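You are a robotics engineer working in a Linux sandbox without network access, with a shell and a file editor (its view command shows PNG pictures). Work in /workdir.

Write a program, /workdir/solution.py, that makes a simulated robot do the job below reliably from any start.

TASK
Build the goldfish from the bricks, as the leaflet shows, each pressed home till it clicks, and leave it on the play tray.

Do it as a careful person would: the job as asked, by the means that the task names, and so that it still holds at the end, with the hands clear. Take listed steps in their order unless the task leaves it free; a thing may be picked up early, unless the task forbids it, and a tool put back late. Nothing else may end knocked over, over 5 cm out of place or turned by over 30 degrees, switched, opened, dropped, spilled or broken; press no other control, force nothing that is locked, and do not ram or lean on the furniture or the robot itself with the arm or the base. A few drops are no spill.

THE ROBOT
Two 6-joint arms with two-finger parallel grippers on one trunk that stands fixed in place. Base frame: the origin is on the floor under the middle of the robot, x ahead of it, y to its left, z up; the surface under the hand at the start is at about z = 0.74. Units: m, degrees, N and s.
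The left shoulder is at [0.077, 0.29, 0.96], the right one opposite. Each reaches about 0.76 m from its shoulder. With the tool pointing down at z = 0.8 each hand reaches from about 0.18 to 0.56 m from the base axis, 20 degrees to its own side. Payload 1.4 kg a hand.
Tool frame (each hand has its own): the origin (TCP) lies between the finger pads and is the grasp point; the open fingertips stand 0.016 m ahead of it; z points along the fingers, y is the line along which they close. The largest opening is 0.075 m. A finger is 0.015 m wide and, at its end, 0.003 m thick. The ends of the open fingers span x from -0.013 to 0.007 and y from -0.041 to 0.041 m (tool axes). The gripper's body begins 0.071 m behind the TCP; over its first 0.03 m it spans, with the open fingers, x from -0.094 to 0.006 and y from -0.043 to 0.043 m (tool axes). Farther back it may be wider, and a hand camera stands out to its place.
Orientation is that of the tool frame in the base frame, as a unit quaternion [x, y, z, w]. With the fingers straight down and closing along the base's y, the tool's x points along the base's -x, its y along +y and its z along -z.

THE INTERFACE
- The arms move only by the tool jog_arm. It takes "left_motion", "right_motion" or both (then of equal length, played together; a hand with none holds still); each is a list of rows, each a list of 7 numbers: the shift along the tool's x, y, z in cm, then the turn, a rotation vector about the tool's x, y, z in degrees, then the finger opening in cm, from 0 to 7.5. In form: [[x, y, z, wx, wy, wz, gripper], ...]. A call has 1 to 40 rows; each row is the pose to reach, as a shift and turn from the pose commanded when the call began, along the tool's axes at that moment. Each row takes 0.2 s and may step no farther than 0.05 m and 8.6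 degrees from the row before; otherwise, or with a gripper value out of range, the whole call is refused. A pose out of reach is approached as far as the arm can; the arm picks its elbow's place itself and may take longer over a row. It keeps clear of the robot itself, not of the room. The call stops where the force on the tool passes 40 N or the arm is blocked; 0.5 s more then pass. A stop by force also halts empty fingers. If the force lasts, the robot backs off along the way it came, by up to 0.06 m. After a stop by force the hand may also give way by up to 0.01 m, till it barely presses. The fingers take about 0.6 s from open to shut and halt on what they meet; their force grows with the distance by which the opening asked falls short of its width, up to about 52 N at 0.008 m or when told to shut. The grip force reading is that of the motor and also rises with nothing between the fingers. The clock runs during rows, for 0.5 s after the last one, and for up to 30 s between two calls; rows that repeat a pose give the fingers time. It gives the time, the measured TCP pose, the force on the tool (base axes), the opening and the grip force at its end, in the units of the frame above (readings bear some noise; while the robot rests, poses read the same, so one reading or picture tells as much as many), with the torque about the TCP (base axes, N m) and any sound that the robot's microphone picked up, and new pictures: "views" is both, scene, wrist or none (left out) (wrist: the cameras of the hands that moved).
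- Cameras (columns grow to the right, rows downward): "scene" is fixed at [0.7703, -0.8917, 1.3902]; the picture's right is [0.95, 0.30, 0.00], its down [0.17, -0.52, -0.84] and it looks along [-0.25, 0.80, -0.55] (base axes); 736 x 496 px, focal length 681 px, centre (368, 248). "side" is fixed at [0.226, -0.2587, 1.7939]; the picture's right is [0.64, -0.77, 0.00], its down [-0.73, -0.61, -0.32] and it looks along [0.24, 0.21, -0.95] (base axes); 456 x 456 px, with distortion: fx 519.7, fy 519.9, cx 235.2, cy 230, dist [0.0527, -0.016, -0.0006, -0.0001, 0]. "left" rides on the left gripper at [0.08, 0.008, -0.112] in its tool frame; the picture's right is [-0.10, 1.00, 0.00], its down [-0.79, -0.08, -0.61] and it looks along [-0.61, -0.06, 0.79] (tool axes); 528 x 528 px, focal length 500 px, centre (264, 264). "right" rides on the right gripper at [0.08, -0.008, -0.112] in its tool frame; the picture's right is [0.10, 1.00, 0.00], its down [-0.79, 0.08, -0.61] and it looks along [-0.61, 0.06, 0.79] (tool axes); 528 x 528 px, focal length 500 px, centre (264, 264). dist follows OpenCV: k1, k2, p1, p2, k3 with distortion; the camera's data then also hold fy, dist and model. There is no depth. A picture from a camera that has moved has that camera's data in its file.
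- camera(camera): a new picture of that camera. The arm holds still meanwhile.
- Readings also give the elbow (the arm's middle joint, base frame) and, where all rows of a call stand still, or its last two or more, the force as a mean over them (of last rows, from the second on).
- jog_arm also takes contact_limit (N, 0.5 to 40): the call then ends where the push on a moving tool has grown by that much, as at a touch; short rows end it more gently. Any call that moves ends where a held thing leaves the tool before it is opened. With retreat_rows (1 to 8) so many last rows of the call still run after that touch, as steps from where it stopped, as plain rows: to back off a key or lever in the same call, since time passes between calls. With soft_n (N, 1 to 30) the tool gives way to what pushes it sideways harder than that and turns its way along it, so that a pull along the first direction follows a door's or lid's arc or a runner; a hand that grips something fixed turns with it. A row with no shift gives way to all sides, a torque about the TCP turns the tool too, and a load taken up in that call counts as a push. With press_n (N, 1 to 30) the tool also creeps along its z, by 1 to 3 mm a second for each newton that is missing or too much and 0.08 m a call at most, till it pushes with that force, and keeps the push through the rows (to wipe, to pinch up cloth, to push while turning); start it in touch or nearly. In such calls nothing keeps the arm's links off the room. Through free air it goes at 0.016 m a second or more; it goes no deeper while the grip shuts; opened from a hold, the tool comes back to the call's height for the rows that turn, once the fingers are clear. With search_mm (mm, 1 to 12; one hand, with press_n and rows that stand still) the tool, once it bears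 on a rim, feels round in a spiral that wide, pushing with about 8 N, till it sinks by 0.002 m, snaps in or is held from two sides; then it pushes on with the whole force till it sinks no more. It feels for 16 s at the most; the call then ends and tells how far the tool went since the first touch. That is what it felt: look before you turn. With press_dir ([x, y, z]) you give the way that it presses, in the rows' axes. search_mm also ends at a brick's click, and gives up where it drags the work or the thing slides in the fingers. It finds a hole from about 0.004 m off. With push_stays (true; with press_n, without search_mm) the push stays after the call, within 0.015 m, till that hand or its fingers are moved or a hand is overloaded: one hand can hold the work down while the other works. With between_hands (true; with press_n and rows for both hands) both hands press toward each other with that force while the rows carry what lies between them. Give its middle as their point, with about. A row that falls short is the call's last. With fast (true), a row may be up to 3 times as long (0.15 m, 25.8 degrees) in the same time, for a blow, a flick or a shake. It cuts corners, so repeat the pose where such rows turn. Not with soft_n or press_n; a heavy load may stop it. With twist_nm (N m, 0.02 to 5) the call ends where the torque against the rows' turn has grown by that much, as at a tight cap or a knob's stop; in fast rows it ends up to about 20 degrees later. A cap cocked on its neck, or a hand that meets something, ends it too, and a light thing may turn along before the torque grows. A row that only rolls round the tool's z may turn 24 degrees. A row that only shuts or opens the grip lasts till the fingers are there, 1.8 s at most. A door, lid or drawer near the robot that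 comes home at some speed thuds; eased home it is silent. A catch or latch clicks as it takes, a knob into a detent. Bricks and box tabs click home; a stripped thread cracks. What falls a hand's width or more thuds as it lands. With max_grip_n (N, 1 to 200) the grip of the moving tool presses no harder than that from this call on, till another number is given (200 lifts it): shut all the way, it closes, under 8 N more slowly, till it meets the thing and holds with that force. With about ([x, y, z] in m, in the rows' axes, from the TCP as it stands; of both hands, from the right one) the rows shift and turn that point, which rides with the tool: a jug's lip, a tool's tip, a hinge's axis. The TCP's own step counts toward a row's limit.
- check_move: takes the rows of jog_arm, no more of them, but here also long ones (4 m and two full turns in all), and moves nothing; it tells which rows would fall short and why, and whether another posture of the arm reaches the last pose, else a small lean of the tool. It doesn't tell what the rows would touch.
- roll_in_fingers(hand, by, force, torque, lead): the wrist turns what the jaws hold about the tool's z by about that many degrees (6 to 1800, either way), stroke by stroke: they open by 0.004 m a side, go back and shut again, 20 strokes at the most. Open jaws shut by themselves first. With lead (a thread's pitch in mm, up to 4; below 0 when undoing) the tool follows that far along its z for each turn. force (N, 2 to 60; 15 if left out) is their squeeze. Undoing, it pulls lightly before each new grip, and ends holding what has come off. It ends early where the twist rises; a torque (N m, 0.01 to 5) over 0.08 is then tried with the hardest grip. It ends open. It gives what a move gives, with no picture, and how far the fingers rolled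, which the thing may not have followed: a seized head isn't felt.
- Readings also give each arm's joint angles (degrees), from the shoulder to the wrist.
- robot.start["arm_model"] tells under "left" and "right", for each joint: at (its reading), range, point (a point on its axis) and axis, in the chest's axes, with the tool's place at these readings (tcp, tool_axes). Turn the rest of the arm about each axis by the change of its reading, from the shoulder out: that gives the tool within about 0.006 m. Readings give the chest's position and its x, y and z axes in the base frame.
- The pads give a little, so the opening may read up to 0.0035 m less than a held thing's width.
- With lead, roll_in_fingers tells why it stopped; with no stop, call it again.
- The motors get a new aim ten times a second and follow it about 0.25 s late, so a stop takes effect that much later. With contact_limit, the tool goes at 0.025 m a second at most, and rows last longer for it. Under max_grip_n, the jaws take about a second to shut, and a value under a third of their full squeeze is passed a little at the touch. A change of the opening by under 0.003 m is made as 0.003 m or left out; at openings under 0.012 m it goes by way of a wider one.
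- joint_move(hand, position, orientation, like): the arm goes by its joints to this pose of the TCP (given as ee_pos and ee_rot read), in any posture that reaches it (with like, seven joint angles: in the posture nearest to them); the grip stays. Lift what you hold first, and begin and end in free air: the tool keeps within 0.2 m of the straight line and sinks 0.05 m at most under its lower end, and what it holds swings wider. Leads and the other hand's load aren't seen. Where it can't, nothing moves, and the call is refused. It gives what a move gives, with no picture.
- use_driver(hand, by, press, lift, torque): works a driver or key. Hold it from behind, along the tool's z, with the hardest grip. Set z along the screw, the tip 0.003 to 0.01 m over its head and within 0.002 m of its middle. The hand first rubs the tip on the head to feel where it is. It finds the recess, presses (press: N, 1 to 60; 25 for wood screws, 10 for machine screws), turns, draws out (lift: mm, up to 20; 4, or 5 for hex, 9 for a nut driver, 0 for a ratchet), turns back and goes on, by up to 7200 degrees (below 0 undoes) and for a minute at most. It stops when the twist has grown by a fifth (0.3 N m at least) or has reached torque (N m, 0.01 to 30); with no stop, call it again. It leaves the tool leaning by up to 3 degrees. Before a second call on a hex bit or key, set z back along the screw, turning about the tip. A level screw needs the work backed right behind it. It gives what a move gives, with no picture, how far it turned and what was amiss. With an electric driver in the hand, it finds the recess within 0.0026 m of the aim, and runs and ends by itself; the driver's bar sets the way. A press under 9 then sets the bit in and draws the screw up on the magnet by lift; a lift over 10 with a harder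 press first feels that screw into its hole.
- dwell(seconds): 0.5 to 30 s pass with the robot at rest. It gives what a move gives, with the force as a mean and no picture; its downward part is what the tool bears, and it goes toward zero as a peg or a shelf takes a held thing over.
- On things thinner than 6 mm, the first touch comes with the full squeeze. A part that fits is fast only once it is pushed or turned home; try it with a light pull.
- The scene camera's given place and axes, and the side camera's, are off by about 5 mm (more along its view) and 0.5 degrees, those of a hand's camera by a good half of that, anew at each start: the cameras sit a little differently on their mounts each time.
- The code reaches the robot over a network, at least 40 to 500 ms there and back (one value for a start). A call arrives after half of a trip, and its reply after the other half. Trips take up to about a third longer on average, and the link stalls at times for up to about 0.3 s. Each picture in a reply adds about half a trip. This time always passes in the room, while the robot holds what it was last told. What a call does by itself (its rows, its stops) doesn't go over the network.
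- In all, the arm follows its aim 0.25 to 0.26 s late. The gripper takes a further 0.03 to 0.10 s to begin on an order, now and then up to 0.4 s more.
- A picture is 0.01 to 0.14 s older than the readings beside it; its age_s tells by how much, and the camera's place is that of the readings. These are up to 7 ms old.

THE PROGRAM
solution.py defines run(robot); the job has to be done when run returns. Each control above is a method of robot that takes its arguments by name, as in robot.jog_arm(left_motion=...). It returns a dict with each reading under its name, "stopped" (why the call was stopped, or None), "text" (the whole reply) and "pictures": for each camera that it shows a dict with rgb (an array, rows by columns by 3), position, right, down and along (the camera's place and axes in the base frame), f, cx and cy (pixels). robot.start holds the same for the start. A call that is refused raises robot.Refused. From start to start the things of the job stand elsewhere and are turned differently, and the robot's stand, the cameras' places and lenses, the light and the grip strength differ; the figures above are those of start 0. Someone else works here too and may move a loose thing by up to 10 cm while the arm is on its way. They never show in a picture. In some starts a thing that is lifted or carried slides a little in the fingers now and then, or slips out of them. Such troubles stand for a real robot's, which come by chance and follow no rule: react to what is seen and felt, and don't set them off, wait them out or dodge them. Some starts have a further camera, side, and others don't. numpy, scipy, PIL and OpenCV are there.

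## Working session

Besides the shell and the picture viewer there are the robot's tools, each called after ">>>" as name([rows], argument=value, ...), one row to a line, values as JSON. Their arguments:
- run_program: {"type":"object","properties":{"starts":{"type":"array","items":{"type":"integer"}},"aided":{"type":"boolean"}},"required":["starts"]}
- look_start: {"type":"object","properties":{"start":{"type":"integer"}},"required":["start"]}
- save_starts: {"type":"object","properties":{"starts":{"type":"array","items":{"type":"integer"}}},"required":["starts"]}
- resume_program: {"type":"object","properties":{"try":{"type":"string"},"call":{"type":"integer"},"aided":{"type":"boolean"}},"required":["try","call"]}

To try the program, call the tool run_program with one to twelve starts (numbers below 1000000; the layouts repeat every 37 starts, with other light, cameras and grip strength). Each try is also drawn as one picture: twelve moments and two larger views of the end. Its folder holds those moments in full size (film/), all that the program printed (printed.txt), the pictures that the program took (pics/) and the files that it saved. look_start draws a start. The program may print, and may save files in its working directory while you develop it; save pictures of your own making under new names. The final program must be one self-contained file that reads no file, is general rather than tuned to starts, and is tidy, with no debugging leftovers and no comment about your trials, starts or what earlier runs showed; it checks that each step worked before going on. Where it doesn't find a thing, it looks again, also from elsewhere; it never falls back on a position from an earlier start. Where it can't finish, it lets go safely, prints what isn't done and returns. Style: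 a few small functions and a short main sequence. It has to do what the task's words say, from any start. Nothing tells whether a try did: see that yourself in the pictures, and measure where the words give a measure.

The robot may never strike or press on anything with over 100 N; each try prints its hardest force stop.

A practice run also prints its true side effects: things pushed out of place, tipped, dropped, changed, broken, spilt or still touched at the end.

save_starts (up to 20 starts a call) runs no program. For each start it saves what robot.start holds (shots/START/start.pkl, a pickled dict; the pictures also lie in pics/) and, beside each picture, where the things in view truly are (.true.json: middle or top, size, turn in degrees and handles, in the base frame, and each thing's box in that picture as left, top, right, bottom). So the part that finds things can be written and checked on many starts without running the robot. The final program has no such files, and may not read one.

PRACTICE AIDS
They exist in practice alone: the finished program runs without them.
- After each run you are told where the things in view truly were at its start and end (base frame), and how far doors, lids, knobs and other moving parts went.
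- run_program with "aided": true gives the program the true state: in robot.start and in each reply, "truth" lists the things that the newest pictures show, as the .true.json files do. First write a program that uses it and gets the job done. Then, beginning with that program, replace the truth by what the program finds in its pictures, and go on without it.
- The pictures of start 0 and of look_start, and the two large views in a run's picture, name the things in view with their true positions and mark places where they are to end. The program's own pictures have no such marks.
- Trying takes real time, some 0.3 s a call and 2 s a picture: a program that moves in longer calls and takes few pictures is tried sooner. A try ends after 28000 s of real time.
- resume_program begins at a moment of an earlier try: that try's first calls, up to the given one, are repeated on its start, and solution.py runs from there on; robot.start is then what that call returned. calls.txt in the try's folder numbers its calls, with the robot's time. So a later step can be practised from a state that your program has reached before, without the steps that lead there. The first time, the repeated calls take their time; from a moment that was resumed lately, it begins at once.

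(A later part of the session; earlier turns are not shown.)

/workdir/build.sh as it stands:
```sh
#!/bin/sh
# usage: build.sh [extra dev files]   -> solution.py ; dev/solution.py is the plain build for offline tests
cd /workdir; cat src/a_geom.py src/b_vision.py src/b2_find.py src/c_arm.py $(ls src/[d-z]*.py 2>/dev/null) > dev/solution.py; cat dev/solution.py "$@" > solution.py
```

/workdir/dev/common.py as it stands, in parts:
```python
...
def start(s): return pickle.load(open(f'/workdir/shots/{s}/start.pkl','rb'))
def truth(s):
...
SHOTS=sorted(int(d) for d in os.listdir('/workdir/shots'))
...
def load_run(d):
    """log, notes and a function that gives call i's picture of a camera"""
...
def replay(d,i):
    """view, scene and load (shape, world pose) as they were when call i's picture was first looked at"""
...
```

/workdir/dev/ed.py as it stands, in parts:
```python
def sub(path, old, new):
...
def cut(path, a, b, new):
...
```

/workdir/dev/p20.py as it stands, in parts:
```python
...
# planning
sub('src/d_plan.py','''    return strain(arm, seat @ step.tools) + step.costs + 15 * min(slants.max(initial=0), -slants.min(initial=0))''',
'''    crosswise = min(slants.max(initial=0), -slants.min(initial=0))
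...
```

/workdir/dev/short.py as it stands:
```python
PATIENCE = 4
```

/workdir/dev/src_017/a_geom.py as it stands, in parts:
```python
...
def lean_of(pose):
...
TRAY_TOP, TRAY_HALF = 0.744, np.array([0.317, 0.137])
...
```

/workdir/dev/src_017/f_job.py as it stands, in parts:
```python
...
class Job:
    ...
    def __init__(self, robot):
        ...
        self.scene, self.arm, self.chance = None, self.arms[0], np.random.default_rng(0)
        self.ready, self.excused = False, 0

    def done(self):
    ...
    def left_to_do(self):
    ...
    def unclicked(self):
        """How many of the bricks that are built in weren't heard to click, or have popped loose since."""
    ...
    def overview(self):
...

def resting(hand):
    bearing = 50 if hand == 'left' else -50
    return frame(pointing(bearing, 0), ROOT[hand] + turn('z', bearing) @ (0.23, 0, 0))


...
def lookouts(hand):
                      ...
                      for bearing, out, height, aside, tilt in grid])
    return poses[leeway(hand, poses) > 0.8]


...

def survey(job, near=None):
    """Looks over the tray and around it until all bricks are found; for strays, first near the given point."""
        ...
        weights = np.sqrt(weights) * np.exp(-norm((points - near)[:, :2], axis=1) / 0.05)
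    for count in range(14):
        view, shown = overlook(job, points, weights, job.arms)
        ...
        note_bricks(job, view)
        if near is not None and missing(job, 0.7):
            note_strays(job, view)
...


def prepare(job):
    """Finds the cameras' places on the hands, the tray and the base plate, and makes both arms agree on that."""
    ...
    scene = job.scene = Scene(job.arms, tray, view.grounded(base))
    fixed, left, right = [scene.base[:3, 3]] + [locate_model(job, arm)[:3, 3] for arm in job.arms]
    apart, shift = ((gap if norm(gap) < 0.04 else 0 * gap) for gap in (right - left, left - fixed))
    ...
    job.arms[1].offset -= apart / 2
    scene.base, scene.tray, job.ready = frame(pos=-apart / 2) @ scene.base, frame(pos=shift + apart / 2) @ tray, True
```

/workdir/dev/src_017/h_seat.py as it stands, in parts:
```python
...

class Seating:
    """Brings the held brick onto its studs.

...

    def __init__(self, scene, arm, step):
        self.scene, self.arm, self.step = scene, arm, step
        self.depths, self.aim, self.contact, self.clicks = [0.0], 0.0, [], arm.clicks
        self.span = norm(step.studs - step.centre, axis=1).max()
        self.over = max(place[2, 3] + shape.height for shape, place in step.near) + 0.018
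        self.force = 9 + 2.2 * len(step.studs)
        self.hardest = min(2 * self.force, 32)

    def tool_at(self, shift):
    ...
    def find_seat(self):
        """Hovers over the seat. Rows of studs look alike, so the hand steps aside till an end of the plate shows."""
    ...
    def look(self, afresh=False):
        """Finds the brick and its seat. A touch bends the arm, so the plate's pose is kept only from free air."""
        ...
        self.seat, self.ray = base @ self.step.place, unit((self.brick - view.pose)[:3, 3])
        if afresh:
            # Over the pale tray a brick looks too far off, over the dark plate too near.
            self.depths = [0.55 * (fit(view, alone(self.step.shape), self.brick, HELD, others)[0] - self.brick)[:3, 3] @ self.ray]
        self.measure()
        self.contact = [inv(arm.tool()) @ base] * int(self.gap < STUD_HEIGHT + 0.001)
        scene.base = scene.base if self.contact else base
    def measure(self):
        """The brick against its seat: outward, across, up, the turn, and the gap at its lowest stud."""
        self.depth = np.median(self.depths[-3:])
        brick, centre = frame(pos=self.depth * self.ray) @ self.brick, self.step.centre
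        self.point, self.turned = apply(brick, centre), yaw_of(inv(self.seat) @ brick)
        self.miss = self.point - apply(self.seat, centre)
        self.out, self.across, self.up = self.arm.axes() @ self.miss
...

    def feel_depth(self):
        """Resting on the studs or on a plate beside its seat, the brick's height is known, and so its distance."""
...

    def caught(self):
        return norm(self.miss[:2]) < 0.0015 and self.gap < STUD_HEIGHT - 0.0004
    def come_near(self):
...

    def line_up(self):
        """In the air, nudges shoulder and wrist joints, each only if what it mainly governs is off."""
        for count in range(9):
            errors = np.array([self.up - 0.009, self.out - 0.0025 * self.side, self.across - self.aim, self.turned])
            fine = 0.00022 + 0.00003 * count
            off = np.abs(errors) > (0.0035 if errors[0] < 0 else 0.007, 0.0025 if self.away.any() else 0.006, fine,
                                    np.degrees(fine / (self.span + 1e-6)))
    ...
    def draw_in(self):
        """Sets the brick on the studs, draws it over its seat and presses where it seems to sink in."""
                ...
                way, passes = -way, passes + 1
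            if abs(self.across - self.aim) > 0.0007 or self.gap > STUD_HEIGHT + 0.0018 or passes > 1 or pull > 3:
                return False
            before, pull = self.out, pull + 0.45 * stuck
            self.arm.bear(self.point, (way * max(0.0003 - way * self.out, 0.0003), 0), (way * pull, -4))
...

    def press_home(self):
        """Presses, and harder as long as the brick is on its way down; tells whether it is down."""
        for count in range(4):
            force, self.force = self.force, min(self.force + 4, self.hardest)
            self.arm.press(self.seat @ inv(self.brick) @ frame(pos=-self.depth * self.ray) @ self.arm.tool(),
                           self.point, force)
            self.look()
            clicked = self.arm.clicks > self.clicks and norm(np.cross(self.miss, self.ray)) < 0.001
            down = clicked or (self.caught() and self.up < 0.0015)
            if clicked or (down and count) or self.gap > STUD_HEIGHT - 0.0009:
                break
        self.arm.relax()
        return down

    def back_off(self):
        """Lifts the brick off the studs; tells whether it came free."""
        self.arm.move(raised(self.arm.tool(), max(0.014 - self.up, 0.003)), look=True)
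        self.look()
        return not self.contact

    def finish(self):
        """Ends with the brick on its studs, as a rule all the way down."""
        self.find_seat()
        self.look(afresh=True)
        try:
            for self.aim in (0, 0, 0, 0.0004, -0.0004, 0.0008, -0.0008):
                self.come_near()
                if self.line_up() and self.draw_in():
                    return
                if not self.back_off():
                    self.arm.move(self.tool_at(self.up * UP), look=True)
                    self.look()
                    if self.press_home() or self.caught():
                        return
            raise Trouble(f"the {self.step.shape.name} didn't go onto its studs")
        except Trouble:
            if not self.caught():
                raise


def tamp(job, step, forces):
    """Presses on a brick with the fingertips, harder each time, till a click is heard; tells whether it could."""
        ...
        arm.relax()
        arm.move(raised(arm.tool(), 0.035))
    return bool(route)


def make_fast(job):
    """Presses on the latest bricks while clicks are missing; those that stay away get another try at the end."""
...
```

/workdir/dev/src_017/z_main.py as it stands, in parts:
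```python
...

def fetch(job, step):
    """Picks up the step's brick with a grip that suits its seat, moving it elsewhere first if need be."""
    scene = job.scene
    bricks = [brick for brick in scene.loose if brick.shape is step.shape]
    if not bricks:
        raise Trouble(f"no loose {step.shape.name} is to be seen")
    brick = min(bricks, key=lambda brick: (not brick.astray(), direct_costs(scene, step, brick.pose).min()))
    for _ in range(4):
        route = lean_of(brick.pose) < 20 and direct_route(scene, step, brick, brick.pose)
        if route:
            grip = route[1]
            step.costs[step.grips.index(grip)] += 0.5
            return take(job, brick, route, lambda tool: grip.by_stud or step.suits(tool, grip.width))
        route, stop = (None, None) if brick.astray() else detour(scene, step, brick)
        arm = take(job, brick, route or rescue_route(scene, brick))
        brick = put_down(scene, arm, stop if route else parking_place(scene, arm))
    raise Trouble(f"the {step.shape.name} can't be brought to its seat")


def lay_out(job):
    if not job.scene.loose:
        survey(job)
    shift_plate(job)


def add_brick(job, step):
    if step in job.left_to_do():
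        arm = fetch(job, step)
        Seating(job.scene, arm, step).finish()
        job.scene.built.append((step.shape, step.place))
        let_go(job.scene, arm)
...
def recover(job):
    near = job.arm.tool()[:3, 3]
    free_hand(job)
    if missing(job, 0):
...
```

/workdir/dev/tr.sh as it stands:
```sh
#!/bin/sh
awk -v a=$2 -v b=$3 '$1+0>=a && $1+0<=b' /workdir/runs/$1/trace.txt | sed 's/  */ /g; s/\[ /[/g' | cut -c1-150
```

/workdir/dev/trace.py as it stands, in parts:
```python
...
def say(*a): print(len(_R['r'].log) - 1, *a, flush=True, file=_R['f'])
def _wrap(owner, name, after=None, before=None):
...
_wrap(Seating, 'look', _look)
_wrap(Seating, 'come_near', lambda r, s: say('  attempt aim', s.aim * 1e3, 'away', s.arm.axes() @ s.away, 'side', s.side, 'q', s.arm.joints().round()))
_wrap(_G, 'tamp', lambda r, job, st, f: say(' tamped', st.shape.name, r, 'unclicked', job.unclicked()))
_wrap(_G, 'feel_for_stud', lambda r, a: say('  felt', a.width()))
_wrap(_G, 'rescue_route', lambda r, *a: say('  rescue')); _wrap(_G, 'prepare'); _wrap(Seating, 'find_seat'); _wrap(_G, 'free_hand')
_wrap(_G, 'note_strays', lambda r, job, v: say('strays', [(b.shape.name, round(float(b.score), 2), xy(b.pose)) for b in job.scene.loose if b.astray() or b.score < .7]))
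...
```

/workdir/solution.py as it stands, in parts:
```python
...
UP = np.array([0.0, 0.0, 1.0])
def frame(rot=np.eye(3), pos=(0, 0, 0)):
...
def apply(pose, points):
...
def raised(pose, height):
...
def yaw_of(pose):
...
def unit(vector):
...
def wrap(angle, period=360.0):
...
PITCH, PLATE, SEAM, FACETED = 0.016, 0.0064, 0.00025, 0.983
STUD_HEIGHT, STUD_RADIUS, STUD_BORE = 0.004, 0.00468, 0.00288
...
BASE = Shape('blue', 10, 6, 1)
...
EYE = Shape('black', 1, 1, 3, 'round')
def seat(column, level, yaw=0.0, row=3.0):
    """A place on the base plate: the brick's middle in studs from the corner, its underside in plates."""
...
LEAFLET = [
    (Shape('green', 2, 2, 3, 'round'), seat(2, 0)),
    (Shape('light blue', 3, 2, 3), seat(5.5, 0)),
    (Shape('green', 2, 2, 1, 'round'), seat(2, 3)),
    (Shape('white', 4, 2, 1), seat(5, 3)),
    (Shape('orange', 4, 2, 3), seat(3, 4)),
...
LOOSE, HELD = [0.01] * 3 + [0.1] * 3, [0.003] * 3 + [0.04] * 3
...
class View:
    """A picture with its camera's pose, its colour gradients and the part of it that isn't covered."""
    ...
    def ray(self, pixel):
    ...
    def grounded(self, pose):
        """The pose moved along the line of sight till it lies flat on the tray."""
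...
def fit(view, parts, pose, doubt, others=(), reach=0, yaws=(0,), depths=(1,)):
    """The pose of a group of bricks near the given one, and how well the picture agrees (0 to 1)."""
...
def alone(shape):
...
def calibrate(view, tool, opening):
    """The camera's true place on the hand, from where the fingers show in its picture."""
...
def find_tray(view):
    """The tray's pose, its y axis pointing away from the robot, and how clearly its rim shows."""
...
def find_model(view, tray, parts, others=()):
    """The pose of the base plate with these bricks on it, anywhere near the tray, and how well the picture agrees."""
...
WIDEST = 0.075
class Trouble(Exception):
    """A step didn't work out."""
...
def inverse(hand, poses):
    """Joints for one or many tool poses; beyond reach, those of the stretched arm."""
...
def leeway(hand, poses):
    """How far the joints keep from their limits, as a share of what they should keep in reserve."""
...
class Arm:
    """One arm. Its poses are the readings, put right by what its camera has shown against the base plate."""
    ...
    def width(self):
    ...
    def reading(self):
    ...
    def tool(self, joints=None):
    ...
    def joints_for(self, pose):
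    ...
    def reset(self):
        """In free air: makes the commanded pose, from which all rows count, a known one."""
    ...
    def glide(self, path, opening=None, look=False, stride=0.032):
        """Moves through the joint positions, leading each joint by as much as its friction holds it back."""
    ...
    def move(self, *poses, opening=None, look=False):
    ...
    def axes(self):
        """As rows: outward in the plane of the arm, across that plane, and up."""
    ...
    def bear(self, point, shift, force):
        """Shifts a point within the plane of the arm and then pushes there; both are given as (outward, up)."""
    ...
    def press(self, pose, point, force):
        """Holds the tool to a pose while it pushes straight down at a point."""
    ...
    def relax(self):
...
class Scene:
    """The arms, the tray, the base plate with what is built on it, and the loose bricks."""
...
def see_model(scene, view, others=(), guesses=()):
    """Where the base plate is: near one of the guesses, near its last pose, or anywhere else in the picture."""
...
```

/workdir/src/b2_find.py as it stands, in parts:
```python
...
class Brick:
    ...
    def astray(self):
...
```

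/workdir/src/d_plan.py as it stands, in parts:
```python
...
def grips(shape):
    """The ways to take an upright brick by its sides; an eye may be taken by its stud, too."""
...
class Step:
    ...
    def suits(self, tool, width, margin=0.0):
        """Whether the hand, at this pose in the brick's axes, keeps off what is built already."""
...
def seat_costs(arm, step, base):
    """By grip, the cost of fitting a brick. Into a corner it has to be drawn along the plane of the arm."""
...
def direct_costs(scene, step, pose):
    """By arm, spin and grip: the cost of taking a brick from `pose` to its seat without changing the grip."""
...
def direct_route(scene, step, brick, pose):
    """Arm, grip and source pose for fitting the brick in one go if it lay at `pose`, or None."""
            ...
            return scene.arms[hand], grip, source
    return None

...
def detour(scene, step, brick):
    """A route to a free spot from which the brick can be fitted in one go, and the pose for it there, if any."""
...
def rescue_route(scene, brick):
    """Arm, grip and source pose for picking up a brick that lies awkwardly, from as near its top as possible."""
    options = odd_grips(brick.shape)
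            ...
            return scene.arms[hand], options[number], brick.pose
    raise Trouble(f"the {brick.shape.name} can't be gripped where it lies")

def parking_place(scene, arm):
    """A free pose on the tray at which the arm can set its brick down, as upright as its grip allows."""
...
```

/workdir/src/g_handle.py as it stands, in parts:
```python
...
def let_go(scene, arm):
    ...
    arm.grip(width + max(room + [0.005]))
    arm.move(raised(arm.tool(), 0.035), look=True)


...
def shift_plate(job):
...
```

```bash
cd /workdir/dev && (timeout 2400 python e13.py $(seq 0 36) > e13.out 2>&1 &) ; cat > p21.py <<'E'
from ed import *
f='src/h_seat.py'
sub(f,'''        self.depths, self.aim, self.contact, self.clicks = [0.0], 0.0, [], arm.clicks
''','''        self.depths, self.contact, self.clicks, self.engaged = [0.0], [], arm.clicks, False
        self.aim, self.drift, self.urge = 0.0, 0.0, 0
''')
sub(f,'''        self.force = 9 + 2.2 * len(step.studs)
        self.hardest = min(2 * self.force, 32)
''','''        self.force = 9 + 2.2 * len(step.studs)
''')
cut(f,'''        if afresh:
''','''        self.measure()
        self.contact =''','''        if afresh:
            # Over the pale tray a brick looks too far off, over the dark plate too near, unless it is black.
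            seen = fit(view, alone(self.step.shape), self.brick, HELD, others)[0]
            self.depths = [0.55 * (seen - self.brick)[:3, 3] @ self.ray - 0.0006 * (self.step.shape is EYE)]
''')
sub(f,'''        self.depth = np.median(self.depths[-3:])
        brick, centre = frame(pos=self.depth * self.ray) @ self.brick, self.step.centre
''','''        self.depth = np.median(self.depths[-3:])
        self.shift = frame(pos=self.ray * (self.depth - BLOOM * (self.step.shape is not EYE)))
        brick, centre = self.shift @ self.brick, self.step.centre
''')
sub(f,'''class Seating:
''','''BLOOM = np.array([0.0003, 0.0003, 0])  # A bright brick seems to lie a little beyond its place.
AIMS = np.array([0, 0, 0, 0.3, -0.3, 0, 0.6, -0.6]) / 1000


class Seating:
''')
cut(f,'''    def feel_depth''','''    def caught''','''    def feel_depth(self, most=0.0025):
        """Resting on the studs, and not on a plate beside them, the brick's height is known, and so its distance."""
        off, clearances = self.gap - STUD_HEIGHT, self.step.ways @ self.seat[:3, :3].T @ self.miss
        ledge = self.step.shape.height == PLATE and (clearances < 0.0015).any()
        if norm(self.miss[:2]) > 0.0011 and -most < off < (0.001 if ledge else most):
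            self.depths += [self.depth - off / self.ray[2]] * (2 if off < 0 else 1)
            self.measure()

''')
sub(f,'''    def line_up(self):''','''    def sound(self):
        """Rests the brick on the studs well off its seat and its neighbours, only to feel its distance."""
        self.come_near()
        for shift in ((0.003 * self.side - self.out, STUD_HEIGHT - 0.002 - self.up), (0, 0)):
            self.arm.bear(self.point, shift, (0, -5))
            self.look()
            self.feel_depth(0.004)
        self.back_off()

    def line_up(self):''')
sub(f,'''            errors = np.array([self.up - 0.009, self.out - 0.0025 * self.side, self.across - self.aim, self.turned])
''','''            errors = np.array([self.up - 0.009, self.out - 0.0025 * self.side,
                               self.across + self.drift - self.aim, self.turned])
''')
sub(f,'''            if abs(self.across - self.aim) > 0.0007 or self.gap > STUD_HEIGHT + 0.0018 or passes > 1 or pull > 3:
                return False
''','''            astray = abs(self.across + self.drift / 2 - self.aim) > 0.0007 + abs(self.drift) / 2
            if astray or self.gap > STUD_HEIGHT + 0.0018 or passes > 1 or pull > 3:
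                return False
''')
cut(f,'''    def press_home''','''def tamp''','''    def press_home(self):
        """Presses, and harder as long as the brick is on its way down; tells whether it is down."""
        for count in range(4):
            self.engaged = True
            self.arm.press(self.seat @ inv(self.shift @ self.brick) @ self.arm.tool(), self.point,
                           min(self.force + self.urge + 4 * count, 2 * self.force, 32))
            self.look()
            clicked = self.arm.clicks > self.clicks and (norm(np.cross(self.miss, self.ray)) < 0.001
                                                         or norm(self.miss[:2]) < 0.0025 and self.up < 0.0015)
            down = clicked or (self.caught() and self.up < 0.0015)
            self.engaged = down or self.gap < STUD_HEIGHT - 0.0009
            if clicked or (down and count) or not self.engaged:
                break
        self.urge += 2
        self.arm.relax()
        return down

    def back_off(self):
        """Lifts the brick off the studs; tells whether it came free."""
        self.arm.move(raised(self.arm.tool(), max(0.014 - self.up, 0.003)), look=True)
        self.look()
        self.engaged &= bool(self.contact)
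        return not self.contact

    def attempt(self):
        """One go at the seat. If it fails, the next allows for how far the brick drifted aside on the studs."""
        self.come_near()
        if self.line_up():
            across, depth = self.across, self.depth
            if self.draw_in():
                return True
            drift = self.across - across - (self.depth - depth) * self.ray @ self.arm.axes()[1]
            self.drift = 0.3 * self.drift + 0.5 * np.clip(drift, -0.001, 0.001)
        puzzled = abs(self.gap - STUD_HEIGHT) > 0.001
        if not self.back_off():
            self.arm.move(self.tool_at(self.up * UP), look=True)
            self.look()
            return self.press_home() or self.caught()
        if puzzled:
            self.sound()
        return False

    def finish(self):
        """Ends with the brick on its studs, as a rule all the way down. One that may stick there isn't pulled up."""
        self.find_seat()
        self.look(afresh=self.arm.width() > 2.5 * STUD_RADIUS)
        try:
            for self.aim in AIMS:
                if self.attempt():
                    return
            raise Trouble(f"the {self.step.shape.name} didn't go onto its studs")
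        except Trouble:
            if not (self.engaged or self.caught()):
                raise


''')
f='src/f_job.py'
sub(f,'''def resting(hand):
    bearing = 50 if hand == 'left' else -50
''','''def resting(hand, aside=65):
    bearing = aside if hand == 'left' else -aside
''')
sub(f,'''    return poses[leeway(hand, poses) > 0.8]''','''    return poses[(leeway(hand, poses) > 0.8) & (inverse(hand, poses)[:, 1] > -10)]''')
cut(f,'''def prepare''','''    fixed, left, right''','''def find_work(job):
    """The tray and the base plate as the fixed camera shows them; the arms turn if they are in its way."""
    sights = []
    for aside in (None, 65, 100, 30):
        for arm in job.arms * (aside in (100, 30)):
            arm.glide([arm.joints_for(resting(arm.hand, aside))])
        view = job.overview() if aside else View(job.robot.start['pictures']['scene'])
        tray, clear = find_tray(view)
        base, merit = find_model(view, tray, alone(BASE))
        if merit > 0.2 and clear > 0.35:
            sights.append(((tray, view.grounded(base)), min(clear / 0.5, merit / 0.28)))
        if aside and any(sight[1] > 1 for sight in sights):
            break
    if not sights:
        raise Trouble("the tray with the base plate isn't to be seen")
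    return max(sights, key=merit_of)[0]


def prepare(job):
    """Finds the cameras' places on the hands, the tray and the base plate, and makes both arms agree on that."""
    for arm in job.arms:
        first = calibrate(View(job.robot.start['pictures'][arm.hand]), Arm(job.robot, arm.hand).reading(), WIDEST)
        arm.reset()
        arm.glide([arm.joints_for(resting(arm.hand))], WIDEST, look=True)
        second = calibrate(View(arm.reply['pictures'][arm.hand]), arm.reading(), arm.width())
        arm.mount = max(first, second, key=merit_of)[0]
    scene = job.scene = Scene(job.arms, *find_work(job))
''')
sub(f,'''    scene.base, scene.tray, job.ready = frame(pos=-apart / 2) @ scene.base, frame(pos=shift + apart / 2) @ tray, True''',
'''    scene.base, scene.tray = frame(pos=-apart / 2) @ scene.base, frame(pos=shift + apart / 2) @ scene.tray
    job.ready = True''')
E
python p21.py; cat > e42.py <<'E'
from common import *
from solution import *
for s in SHOTS:
    v=View(start(s)['pictures']['scene']); T=truth(s); t=T['play tray']; b=T[BASE.name]
    tray,c=find_tray(v); base,m=find_model(v,tray,alone(BASE)); base=v.grounded(base)
    print('%d: %.2f %.2f | %.0f %.0f %.1f'%(s,c,m,1e3*norm(tray[:2,3]-t['top'][:2]),1e3*norm(base[:2,3]-b['centre'][:2]),wrap(yaw_of(base)-b['yaw'],180)),end='   ' if s%4<3 else '\n')
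for d in sorted(glob.glob('/workdir/runs/017*')):
    log,notes,pic=load_run(d.split('/')[-1]); o=[]
    for i in (0,5):
        try: v=View(pic(i,'scene'))
        except KeyError: continue
        tray,c=find_tray(v); base,m=find_model(v,tray,alone(BASE)); o.append('%.2f %.2f'%(c,m))
    print(d[-3:],o,end='; ')
E
timeout 560 python e42.py
```

```text
0: 0.58 0.43 | 22 27 0.3   1: 0.65 0.52 | 15 9 0.4   2: 0.72 0.44 | 3 10 0.0   3: 0.68 0.50 | 11 13 0.1
4: 0.68 0.48 | 7 1 -0.3   5: 0.72 0.55 | 6 3 -0.6   6: 0.69 0.52 | 20 18 0.3   7: 0.72 0.44 | 18 14 -0.3
8: 0.59 0.44 | 18 14 -0.9   9: 0.61 0.37 | 6 6 0.5   10: 0.61 0.40 | 8 13 -0.2   11: 0.64 0.50 | 8 2 0.6
12: 0.63 0.46 | 18 10 -0.1   13: 0.72 0.42 | 6 2 0.1   14: 0.71 0.40 | 12 10 -1.0   15: 0.62 0.42 | 11 11 0.1
16: 0.69 0.48 | 18 11 -0.3   17: 0.61 0.39 | 7 5 -0.2   18: 0.73 0.51 | 9 18 -0.2   19: 0.65 0.43 | 15 7 -0.5
20: 0.71 0.39 | 21 19 -0.4   21: 0.65 0.37 | 5 5 0.3   22: 0.67 0.44 | 12 3 0.6   23: 0.72 0.41 | 4 11 -0.3
24: 0.70 0.45 | 12 7 0.9   25: 0.69 0.38 | 21 17 -0.3   26: 0.63 0.41 | 6 3 0.3   27: 0.71 0.48 | 12 13 0.3
28: 0.64 0.40 | 9 14 -0.7   29: 0.65 0.37 | 11 3 0.2   30: 0.70 0.59 | 14 11 -0.5   31: 0.64 0.43 | 16 14 -0.5
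32: 0.64 0.48 | 4 3 0.2   33: 0.68 0.50 | 9 8 0.6   34: 0.69 0.45 | 2 5 -0.2   35: 0.64 0.35 | 10 14 -0.2
36: 0.63 0.45 | 21 16 0.1   37: 0.66 0.58 | 16 14 0.0   38: 0.69 0.34 | 11 11 0.1   39: 0.65 0.49 | 10 2 0.1
40: 0.55 0.44 | 18 13 -0.8   41: 0.62 0.44 | 12 12 -0.5   42: 0.66 0.43 | 3 7 0.5   43: 0.62 0.41 | 13 13 0.5
44: 0.72 0.47 | 4 5 0.2   45: 0.55 0.46 | 18 13 0.4   46: 0.70 0.36 | 14 7 -0.1   47: 0.62 0.40 | 3 7 -0.4
48: 0.65 0.44 | 6 10 0.3   49: 0.72 0.52 | 22 20 -0.8   50: 0.68 0.47 | 6 4 -0.2   51: 0.60 0.40 | 23 14 -0.2
52: 0.66 0.39 | 15 14 0.0   53: 0.67 0.43 | 6 5 0.3   54: 0.62 0.40 | 28 34 0.2   55: 0.71 0.46 | 17 13 0.3
56: 0.71 0.54 | 2 3 0.1   t29 ['0.65 0.37', '0.68 0.37']; 408 ['0.70 0.36', '0.70 0.35']; 409 ['0.73 0.45', '0.73 0.43']; 412 ['0.52 0.44', '0.57 0.21']; 413 ['0.71 0.49', '0.72 0.50']; 415 ['0.65 0.45', '0.68 0.45']; 420 ['0.62 0.47', '0.70 0.51']; 425 ['0.66 0.42', '0.70 0.42']; 427 ['0.68 0.53', '0.43 0.19']; 430 ['0.71 0.56', '0.53 0.00']; 431 ['0.68 0.47', '0.68 0.47']; 443 ['0.70 0.42', '0.70 0.42']; 
```

```bash
cd /workdir/dev && cat > p22.py <<'E'
from ed import *
f='src/f_job.py'
sub(f,'aside=65','aside=50')
cut(f,'def find_work','def prepare','''def find_work(job):
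    """The tray and the base plate as the fixed camera shows them; if it doesn't, the arms turn out of its way."""
    view = View(job.robot.start['pictures']['scene'])
    for aside, least in ((50, 1), (100, 1), (25, 0.9), (75, 0.8), (50, 0.7)):
        tray, clear = find_tray(view)
        base, merit = find_model(view, tray, alone(BASE))
        if min(clear / 0.48, merit / 0.28) > least:
            return tray, view.grounded(base)
        for arm in job.arms:
            arm.glide([arm.joints_for(resting(arm.hand, aside))])
        view = job.overview()
    raise Trouble("the tray with the base plate isn't to be seen")


''')
E
python p22.py; ./tr.sh 017_start415 316 322; python lg.py 017_start415 318 320 -q;  ./tr.sh 017_start443 0 60 | grep -v "line_up\|draw_in"
```

```text
316 TROUBLE in take the black 1x1 round brick wasn't gripped squarely
316 RECOVER
319 find_model [420.6 81.2 744.6 -81.5 0.1] 0.64
319 level left [-1.96 -1.08 1.08] [-0.13 -0.92 -1.84] [420.7 81.4 744. -81.5 0. ]
320 left hand out of reach, approached as far as the arm can: row 8 (row 8: the arm would meet the robot's body; short by 0.02 m and 1.0 degrees)
320 TROUBLE in travel the left arm didn't get where it was sent
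318 l 5 row [-0.31 -0.06 -3.95] op 28.6 pos [325.9 304.6 802. ] w 28.6 gf 0.1 F [0.0, 0.1, -2.3] q [  6.3  19.4 125.4  36.7   3.5 -52.4] P
319 l 13 row [ 23.71  -9.56 -10.8 ] op 75.0 pos [287.8  47.5 894.6] w 75.0 gf 0.0 F [-0.3, -0.4, -1.1] q [-55.9  11.2 112.7  44.4  29.2 -63. ] P
320 l 12 row [ 2.2  26.18  0.1 ] op 75.0 pos [257.3 253.5 916.5] w 75.0 gf 0.1 F [-0.2, -1.1, 0.5] q [-17.7 -29.6 141.9  42.8  10.2 -18.5] P
0 mount [76.95 8.25 -108.86 -28.49 -31.22 91.84] 0.82
2 mount [77.13 8.11 -108.96 -28.53 -31.19 91.77] 0.83
2 mount [81.32 -4.29 -111.4 -30.62 -27.7 81.16] 0.88
4 mount [81.42 -4.3 -111.71 -30.6 -27.69 81.15] 0.85
5 tray [564. -8. 744. -88. 0.] 0.7
5 find_model [499.2 -4.7 757.3 93. 1. ] 0.42
6 find_model [472.1 3.8 731.9 91. 5.4] 0.52
6 level left [-1.3 -5.29 1.84] [0. 0. 5.41] [487.9 -5.6 744. 93. 0. ]
8 find_model [478.2 -10.9 738.8 96.1 3.1] 0.62
8 level right [-0.5 -3.04 -3.04] [0. 0. 3.47] [491.6 -9.1 744. 93. 0. ]
9 noted right 3 of 17 [('red 2x3 sloped brick', 0.66)]
10 noted right 9 of 17 [('red 2x3 sloped brick', 0.66), ('orange 2x3 plate', 0.52)]
11 noted right 13 of 17 []
12 noted right 14 of 17 []
14 noted left 17 of 17 [('orange 2x4 brick', 0.65)]
15 noted left 17 of 17 [('orange 2x4 brick', 0.65)]
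15 plate [489.8 -7.4 744. 93. 0. ]
15 STEP 1 green 2x2 round brick
15 take green 2x2 round brick right yaw 30 tilt 9 tip [0. 0. 7.94] at [461.3 -141.5 744. -86.9 0. ]
17 see green 2x2 round brick [6.46 -5.76 1.18 -1.04 0. 0.27] 0.62
18 see green 2x2 round brick [1.14 0.77 0.06 -0.23 0.03 -0.25] 0.61
18 straddled [0.54 -1.24 -0.64 -0.94 -0.68 0.01]
20 load [-0.11 -0.98 -0.06 -0.48 -0.13 -0.23] 0.64
20 held [0.5 -0.15 -0.54 -1.68 -0.11 -0.37] 0.64 0.0309
21 level right [-1.19 -3.07 -3.02] [-1.86 1.75 -0.97] [481.6 -4.4 744. 93.3 0. ]
21 finish [5.79 -6.06 14.76 14.69 -0.6 0.39] d -0.42 m 0.62 0.64 F -0.8
22 come_ne [-7.16 3.4 6.49 6.36 0.27 0.82] d -0.42 m 0.61 0.66 F 0.1
22 attempt aim 0.0 away [0. 0. 0.] side -1 q [31. 66. 48. 73. 11. -96.]
28 heard: click
28 press_h [0.11 -0.5 0.44 0.22 0.28 1.22] d -0.42 m 0.61 0.65 F 19.0
31 DONE 1 unclicked 0 merit 0.66 clock 112.0 real 182
31 STEP 2 light blue 2x3 brick
31 TROUBLE in rescue_route the light blue 2x3 brick can't be gripped where it lies
31 RECOVER
34 find_model [492.3 -24.3 740.1 92.6 2.5] 0.61
34 level right [0.47 -4.91 -3.08] [-1.86 1.75 3.52] [492.5 -17.7 744. 92.6 0. ]
34 plate [492.5 -17.7 744. 92.6 0. ]
34 STEP 2 light blue 2x3 brick
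34 TROUBLE in rescue_route the light blue 2x3 brick can't be gripped where it lies
34 RECOVER
37 find_model [493.7 -20.1 745.1 92.2 0.2] 0.62
37 level right [0.49 -5.09 -3.08] [-1.86 1.75 2.31] [494. -19.7 744. 92.2 0. ]
41 straddled [-0.13 0.06 -1.05 1.52 0.4 -0.08]
45 plate [486.9 -13.8 751.2 91.5 1.8]
45 STEP 2 light blue 2x3 brick
45 TROUBLE in rescue_route the light blue 2x3 brick can't be gripped where it lies
45 RECOVER
48 find_model [493.3 -21.9 744.1 91. 0.3] 0.62
48 level right [0.19 -4.93 -3.07] [-1.86 1.75 1.62] [493.6 -22.7 744. 91. 0. ]
50 find_model [484.8 -6.5 751.7 91.3 0.4] 0.57
53 straddled [0.65 -0. -0.67 -0.02 0.21 -0.31]
57 plate [490.6 27. 748.7 90.9 0.2]
57 STEP 2 light blue 2x3 brick
57 TROUBLE in rescue_route the light blue 2x3 brick can't be gripped where it lies
```

```bash
cd /workdir && ./build.sh && cd dev && cat > e43.py <<'E'
from common import *
from solution import *
def check(v,sc,base,built,part):
    shape,place=part; others=[(s,base@p) for s,p in built[1:]]
    pose,m=fit(v,alone(shape),base@place,HELD,others,reach=8)
    ray=unit((pose-v.pose)[:3,3]); d=norm(np.cross(apply(pose,shape.middle)-apply(base@place,shape.middle),ray))
    return '%.2f/%.1f'%(m,d*1e3)
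for d in sys.argv[1:]:
    R=load_run(d); log,notes,pic=R; seen=set(); P=[];N=[]
    for n in notes:
        if n[1]=='view' and n[2] and len(n[2]['built']) not in seen and n[2]['built']:
            k=len(n[2]['built']); seen.add(k)
            v,sc,a=replay(R,n[0])
            try: base=see_model(sc,v)
            except Trouble: continue
            P.append(check(v,sc,base,sc.built[:-1],sc.built[-1]))
            nxt=[p for p in LEAFLET if not any(np.allclose(p[1],b[1]) for b in sc.built)]
            if nxt: N.append(check(v,sc,base,sc.built,nxt[0]))
    print(d,'+',*P); print(d,'-         ',*N)
E
timeout 560 python e43.py 017_start29 017_start408 017_start409 017_start413 017_start431 017_start425; cat e13.out | cut -c1-220
```

```text
017_start29 + 0.61/0.1 0.69/0.0 0.59/0.2 0.68/0.1 0.71/0.1 0.62/0.2 0.64/0.0 0.71/0.1 0.71/0.1 0.65/0.1 0.62/0.1 0.63/0.1 0.64/0.1 0.66/0.2 0.70/0.2 0.65/0.2 0.61/0.2
017_start29 -          0.13/2.0 0.27/0.8 0.48/4.0 0.17/3.6 0.18/2.1 0.21/2.5 0.00/2.1 0.00/0.0 0.29/2.2 0.39/3.2 0.00/0.0 0.00/0.0 0.21/0.8 0.26/3.0 0.17/3.1 0.25/1.6
017_start408 + 0.60/0.1 0.67/0.0 0.61/0.1 0.66/0.1 0.67/0.1 0.70/0.0 0.66/0.0 0.69/0.0 0.69/0.1 0.73/0.2 0.67/0.2 0.70/0.1 0.75/0.4 0.59/0.1 0.19/3.0 0.66/0.1 0.67/0.4
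017_start408 -          0.21/3.8 0.00/4.7 0.42/4.3 0.19/1.0 0.19/1.7 0.21/2.9 0.50/4.7 0.00/0.0 0.28/0.5 0.14/1.1 0.13/2.9 0.00/0.0 0.29/2.9 0.23/3.5 0.64/1.9 0.12/2.8
017_start409 + 0.63/0.1 0.63/0.0 0.60/0.2 0.59/0.1 0.62/0.2 0.63/0.1 0.63/0.1 0.61/0.0 0.65/0.1 0.61/0.0 0.63/0.1 0.67/0.1 0.54/0.5
017_start409 -          0.23/1.6 0.18/1.1 0.15/4.0 0.12/5.8 0.15/4.1 0.20/1.8 0.37/1.7 0.00/0.0 0.32/1.1 0.40/3.6 0.00/0.0 0.14/1.9 0.19/3.3
017_start413 + 0.59/0.2 0.57/0.1 0.56/0.0 0.54/0.1 0.53/0.3 0.56/0.2 0.50/0.0 0.52/0.1 0.60/0.1 0.51/0.3 0.53/0.3 0.60/0.5 0.61/0.1 0.55/0.2 0.59/2.0 0.59/0.5 0.52/0.2
017_start413 -          0.28/3.8 0.15/1.7 0.18/1.4 0.15/2.6 0.12/3.3 0.20/0.6 0.05/2.6 0.00/0.0 0.30/3.1 0.37/2.5 0.11/6.2 0.48/4.5 0.13/0.9 0.24/1.0 0.11/2.8 0.27/0.9
017_start431 + 0.60/0.0 0.68/0.1 0.61/0.2 0.68/0.0 0.64/0.2 0.65/0.2 0.61/0.0 0.65/0.1 0.65/0.0 0.56/0.1 0.62/0.2 0.65/0.1 0.67/0.2 0.60/0.4 0.62/0.5 0.62/0.0 0.67/0.3
017_start431 -          0.19/3.2 0.00/1.8 0.47/3.9 0.20/2.7 0.10/4.5 0.20/1.4 0.46/4.5 0.15/2.1 0.13/1.4 0.28/2.9 0.17/2.1 0.00/0.0 0.15/1.6 0.25/2.9 0.55/0.7 0.26/3.9
017_start425 + 0.58/0.2 0.60/0.1 0.62/0.2 0.61/0.1 0.66/0.1 0.65/0.2 0.58/0.0 0.70/0.1 0.64/0.1 0.61/0.1 0.59/0.2 0.67/0.1 0.70/1.0 0.62/0.5
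017_start425 -          0.20/2.5 0.19/1.9 0.22/3.7 0.20/2.0 0.15/2.9 0.29/2.8 0.20/0.7 0.23/1.8 0.42/3.3 0.42/1.1 0.13/2.0 0.41/2.3 0.30/3.9 0.22/2.3
0 w 21 21 [ 0.47 -0.09]  r9 [r30>r2] r2 l23 l23 r9 r2 [l23>r2] [l42>r9] r2 r9 l16 [l9>r-5] r-5 [r23>r2]s [l30>r2] [l23>r9] 0 8
1 w 527 27 [0.51 0.11]  l23 l2 l16 [r16>l16] [r16>l16] l9 l9 [r16>l16] l2 l16 l23 [r23>l16] [r23>l-5] [r30>l-5] [r30>l2]s [r9>l9] [r9>l9] 1 9
2 w 387 18 [ 0.51 -0.04]  l16 r2 l16 r9 r9 l23 l23 r16 r2 r-5 l23 r16 [r23>r-5] r-12 r16(4)s r-5 [l9>r9] 0 4
3 w 15 15 [ 0.38 -0.01]  r9 r23 r2 l2 l2 r9 r2 [l16>l2] [l23>l2] r2 r9 l2 l-5 l2s [l16>r2]s [l16>l2] l2 1 5
4 w 20 20 [ 0.45 -0.01]  r9 [r36>r2] r2 l9 l16 r2 r2 [l23>l16] [l30>l2] r2 r2 l23 l23(4) l2s l2s [l23>l16] l9 1 5
5 w 602 74 [0.52 0.04]  l23 l16 l23 FAIL r23(4) l16 l16 [r36>l23] l23 [l9>l23] l16 FAIL [r42>l23](4) [r42>l2]s [r42>l9]s [r9>l23] [r2>l16] 1 12
6 w 607 32 [0.51 0.02]  l23 l16 l23 r23 r16 l16 l23 r23 l16 r23 l23 r16 [r23>l23](4) [r23>l16](4)s [r23>l9](4)s l23 l16 1 3
7 w 7 7 [0.43 0.05]  l16 l23 r16 l2 l2 r9 r9 l2 l16 l2 r9 l2 l-5 l2 [l9>r2]s l2 r16 1 1
8 w 5 5 [0.42 0.08]  l9 l16 l23 l2 l2 r9 r16 l2 l9 l2 r16 l2 l-5 l-5 l2s l2 [r16>l2] 1 3
9 w 25 25 [0.47 0.04]  r2 [l36>l2] r9 l2 l16 r23 r23 [l30>l16] [l30>l2] [r16>r16] r23 l16 l-12 l-5 l2s [l30>l9] [l16>l9] 1 10
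10 w 34 21 [0.51 0.12]  l9 l2 l9 [r23>l2] [r2>l2] l2 l2 [r2>l2] l2 l2 l2 [r23>l2] [r36>l-5] [r36>l-5] [r36>l2]s l16 [r9>l2] 1 7
11 w 31 18 [0.56 0.21]  l16 l2 l9 [r36>l2] l23 l2 l9 l9 l2 l2 l16 l-12 [r36>l-5] [l42>l-5] [l36>l2]s l9 l9 0 2
12 w 18 9 [0.47 0.01]  r9 [l30>l2] r2 l2 l2 r16 r16 l2 l-12 r9 r16 l-5 l-5 l-5 l2s l2 l2 0 1
13 w 35 35 [ 0.48 -0.03]  r9 [r42>l16] r2 l16 l23 [r16>r16] r16 [l36>r2] [l36>l16] [r23>r9] r16 [l9>r23] l23(4) l16s l16(4)s [l30>l23] [l16>l16] 0 10
14 w 20 20 [0.44 0.01]  r9 [l36>l2] r2 l2 l16 r9 r9 [l36>r2] [l30>l2] r2 r9 l16 l23(4) l2s l2s [l30>l9] l16 0 4
15 w 22 22 [ 0.45 -0.02]  r9 [l42>l9] r2 l9 l16 r9 r9 [l30>r2] [l30>l9] l16 r9 l23 l23(4) l2s l2s [l30>r9] r16 0 4
16 w 13 13 [0.43 0.06]  r9 l23 r9 l2 l2 r23 r16 l2 l-5 l2 r23 l9 l23(4) l2s l2s l2 [r-12>l16] 0 3
17 w 529 19 [0.49 0.06]  [l30>l9] l2 l16 r23 r16 l2 l23 r16 l2 l-5 [l30>l2] r16 [r9>l-5] [r9>l-5] [r9>l2]s l2 l16 1 3
18 w 642 37 [0.51 0.  ]  l23 l16 [l2>r16] r23 r16 l23 l23 r16 l23 r16 l23 r16 [r23>l23](4) [r23>l23](4) [r30>l16](4)s r23 [l9>l23] 1 6
```

```bash
cd /workdir/dev && sleep 100; tail -n +20 e13.out | cut -c1-220; timeout 400 python e13.py 5 5 5 5 5 5 | cut -c1-220
```

```text
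19 w 646 34 [ 0.52 -0.06]  l23 r9 l23 r16 r16 [l9>r9] [l9>r16] r23 r9 r23 [l23>r16] [r2>l23] [r30>r-5] [r30>r-5] [r30>r2]s r-12 [l9>r2] 1 9
20 w 28 28 [ 0.46 -0.07]  r9 [r36>r9] r2 l16 l23 r9 r9 [l36>r2] [l42>r16] r2 r9 [l9>r23] l23(4) l-12 [l23>r16](4)s [l42>r9] [l30>r16] 1 10
21 w 19 19 [ 0.42 -0.13]  r9 r16 r2 [l9>r2] [l16>r2] r2 r2 [l30>r2] [r23>r2] r2 r2 r16 [l9>r-5] r-5 r16(4)s [l30>r2] [r30>r2] 0 8
22 w 185 24 [0.51 0.06]  l16 l9 l16 [r23>l9] r23 l2 l-5 r23 l16 r23 l-5 [r16>r23] [r36>l-5] [r36>l-5] [r36>l2]s [r9>l16] l2 1 6
23 w 7 7 [0.4 0. ]  r9 l23 r2 l2 l2 r9 r2 l2 l9 r2 r9 l2 l2 l2s [r23>r2]s l2 l2 0 1
24 w 28 28 [ 0.47 -0.12]  r9 [r30>r2] r9 [l9>r2] l23 r-12 r9 l23 [r42>r2] [r16>r2] r2 l23 [l9>r-5] r-5 r2s [l36>r2] [l16>r2] 0 8
25 w 20 20 [0.46 0.  ]  r9 [l36>l2] r2 l2 l16 r16 r9 [l23>r2] [l30>l2] r9 r9 l23 l23(4) l2s l2s [l23>l9] l2 0 4
26 w 7 7 [0.44 0.07]  l9 l16 l23 l2 l2 r16 r16 l2 l9 l2 r16 l2 l-5 l-5 l2s l2 r23 0 0
27 w 307 15 [ 0.5  -0.09]  l23 r2 l23 r2 r2 [l9>r2] [l9>r2] r2 r2 r2 [l23>r2] r2 [r9>r-5] r-5 r9s r2 [l9>r2] 0 5
28 w 21 9 [0.44 0.03]  l9 l2 l2 r2 r9 l2 l2 r16 r2 l16 l2 r23 r23(4) r-5 r16(4)s l9 l9 0 0
29 w 21 21 [0.46 0.01]  r9 [l36>l2] r9 l2 l16 r16 r16 [l23>r9] [l30>l2] r16 r16 l23 l23(4) l2s l2s [l23>l16] l9 0 4
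30 w 22 22 [ 0.46 -0.  ]  r9 [l36>l9] r2 l9 l16 r9 r9 l23 [l23>l2] r23 r9 l23 l23(4) l2s l2s [l-12>l16] l9 0 4
31 w 649 46 [0.52 0.08]  [l36>l23] l16 l23 [r9>l23] [r9>l23] l-5 l23 [l30>l-12] l-5 [l9>l-12] [l42>l-5] r23 [r9>l-5] [r9>l-12] [r16>l-5]s [r9>l-12] [r9>l-12] 1 10
32 w 150 11 [ 0.46 -0.03]  l23 r2 l9 r2 r9 l23 l23 r9 r2 r9 l23 [r9>l9] [r9>r-5] r-5 r16(4)s r-5 [l9>r9] 1 6
33 w 490 17 [0.5  0.12]  l23 l2 l9 [r36>l2] l23 l2 l9 l9 l2 l2 l23 r23 [r16>l2] [r23>l-5] [r23>l2]s l2 l9 0 2
34 w 7 7 [0.43 0.1 ]  l9 l16 l16 l2 l2 r23 r23 l2 l-5 l2 l16 l2 l-5 l-5 l2s l2 r23 0 0
35 w 25 25 [0.48 0.  ]  r9 [l42>l9] r2 l9 l16 r16 r16 [l30>r2] [l36>l9] r16 r16 [l30>r9] l23(4) l2s l2s [l30>l16] l9 0 6
5 w 602 43 [0.52 0.04]  l23 l16 l23 [r42>l16] r23 l16 l16 [r30>l23] l23 [l9>l23] l16 [r23>r-12](7) [r36>l23](4) [r36>l2]s [r36>l9]s [r9>l23] [r9>l16] 1 10
5 w 602 76 [0.52 0.04]  l23 l16 l23 [r42>l16] r23 l16 l16 [r36>l23] l23 l23 l16 FAIL [r36>l23](4) [r36>l2]s [r36>l9]s [r9>l23] [r9>l16] 1 9
5 w 500 32 [0.52 0.04]  l23 l9 l23 [r42>l9] r23 l9 l16 r23 l23 l23 l16 [r16>r23] [r30>l23](4) [r30>l2]s [r36>l2]s [r9>l16] [r9>l9] 1 8
5 w 605 81 [0.52 0.04]  l23 l16 [l9>r23] [r42>l16] r23 l16 l16 [r36>l23] l23 l23 l23 FAIL [r42>l23](4) [r36>l2]s [r42>l9]s [r9>l23] [r9>l16] 0 9
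5 w 605 35 [0.52 0.02]  l23 r16 l16 [r16>r23] r23 l23 l23 [r30>l16] r-5 l16 l23 [r16>l9] [r30>r-5] [r30>r-12] [r30>r2]s r-12(4) r-12 1 5
5 w 602 74 [0.52 0.04]  l23 l16 l23 FAIL r23(4) l16 l16 [r36>l23] l23 [l9>l23] l16 FAIL [r42>l23](4) [r42>l2]s [r42>l9]s [r9>l23] [r2>l16] 1 10
```

```bash
cd /workdir/dev && cat > p23.py <<'E'
from ed import *
f='src/h_seat.py'
cut(f,'def make_fast',None,'''def check_latest(job):
    """Unless its click was heard, the latest brick counts as built in only while it shows at its seat."""
    scene, view = job.scene, job.arm.view()
    scene.base = see_model(scene, view)
    *others, (shape, seat_pose) = [(shape, scene.base @ place) for shape, place in scene.built[1:]]
    pose, merit = fit(view, alone(shape), seat_pose, HELD, others, reach=8)
    off = norm(np.cross(apply(pose - seat_pose, shape.middle), unit((pose - view.pose)[:3, 3])))
    if job.unclicked() > job.excused and merit and (merit < 0.42 or off > 0.003):
        scene.built.pop()
        raise Trouble(f"the {shape.name} hasn't stayed on its studs")


def make_fast(job):
    """Presses on the latest bricks while clicks are missing; those that stay away get another try at the end."""
    check_latest(job)
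    *earlier, latest = job.done()
    excused, tamped = job.excused if job.left_to_do() else 0, 0
    if job.unclicked() > excused and tamp(job, latest, (7, 14, 22, 30)):
        check_latest(job)
    for step in reversed(earlier):
        if job.unclicked() > excused and tamped < 2:
            tamped += tamp(job, step, (7, 12))
    job.excused = job.unclicked()
''')
sub(f,'''        arm.move(raised(arm.tool(), 0.035))
    return bool(route)''','''        arm.move(raised(arm.tool(), 0.035), look=True)
    return bool(route)''')
f='src/z_main.py'
cut(f,'def fetch','def lay_out','''def fetch(job, step):
    """Picks up the step's brick with a grip that suits its seat, moving it elsewhere first if need be."""
    scene = job.scene
    bricks = [brick for brick in scene.loose if brick.shape is step.shape]
    if not bricks:
        raise Trouble(f"no loose {step.shape.name} is to be seen")
    brick = min(bricks, key=lambda brick: (not brick.astray(), direct_costs(scene, step, brick.pose).min()))
    for _ in range(4):
        job.spot = brick.pose[:3, 3]
        route = lean_of(brick.pose) < 20 and direct_route(scene, step, brick, brick.pose)
        if route:
            grip = route[1]
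            step.costs[step.grips.index(grip)] += 0.5
            return take(job, brick, route, lambda tool: grip.by_stud or step.suits(tool, grip.width))
        route, stop = (None, None) if brick.astray() else detour(scene, step, brick)
        route = route or rescue_route(scene, brick)
        if not route:
            scene.loose = [other for other in scene.loose if norm((other.pose - brick.pose)[:3, 3]) > 0.09]
            raise Trouble(f"the {step.shape.name} can't be gripped where it seems to lie")
        arm = take(job, brick, route)
        brick = put_down(scene, arm, parking_place(scene, arm) if stop is None else stop)
    raise Trouble(f"the {step.shape.name} can't be brought to its seat")


''')
sub(f,'''    if step in job.left_to_do():
        arm = fetch''','''    if step in job.left_to_do():
        if min(seat_costs(arm, step, job.scene.base).min() for arm in job.arms) > 6:
            shift_plate(job)
        arm = fetch''')
sub(f,'''    near = job.arm.tool()[:3, 3]
''','''    near = [job.arm.tool()[:3, 3], job.spot]
''')
sub('src/d_plan.py','''    raise Trouble(f"the {brick.shape.name} can't be gripped where it lies")''','    return None')
sub('src/d_plan.py','''"""Arm, grip and source pose for picking up a brick that lies awkwardly, from as near its top as possible."""''','''"""Arm, grip and source pose for picking up a brick that lies awkwardly, from near its top if possible, or None."""''')
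f='src/f_job.py'
sub(f,'''        self.ready, self.excused = False, 0''','''        self.ready, self.excused, self.spot = False, 0, np.zeros(3)''')
cut(f,'def survey','    for count in range(14)','''def survey(job, near=()):
    """Looks over the tray and around it until all bricks are found; for strays, first near the given points."""
    grid = np.mgrid[-0.42:0.42:29j, -0.27:0.12:14j, 0:1].reshape(3, -1).T
    points, weights = apply(job.scene.tray, grid), np.where((np.abs(grid[:, :2]) < TRAY_HALF).all(1), 1, 0.04)
    if near:
        weights = np.sqrt(weights) * sum(np.exp(-norm((points - spot)[:, :2], axis=1) / 0.05) for spot in near)
''')
sub(f,"if near is not None and missing","if near and missing")
sub('dev/trace.py',"say('  attempt aim', s.aim * 1e3,","say('  attempt aim', round(s.aim * 1e3, 1), round(s.drift * 1e3, 2),")
sub('dev/trace.py',"_wrap(_G, 'prepare');","_wrap(_G, 'prepare'); _wrap(_G, 'check_latest');")
E
python p23.py; cd ..; ./build.sh dev/tap.py dev/trace.py dev/short.py; python dev/lint.py | grep -v "unused local"; python -c "import solution"; echo "PATIENCE = 6" > dev/short.py;  ./build.sh dev/tap.py dev/trace.py dev/short.py; rm -rf runs/00* runs/01[0-2]*
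```

```text
unused attrs {'__init__', 'length'}
unknown attrs {'reduceat', 'Refused', 'default_rng', 'jog_arm', 'joint_move', 'camera', 'uniform', 'start'}
long 475 121
long 477 121
long 484 121
long 510 125
long 527 121
long 853 123
long 987 121
long 1075 123
long 1242 122
long 1252 123
long 1440 122
long 1518 124
```

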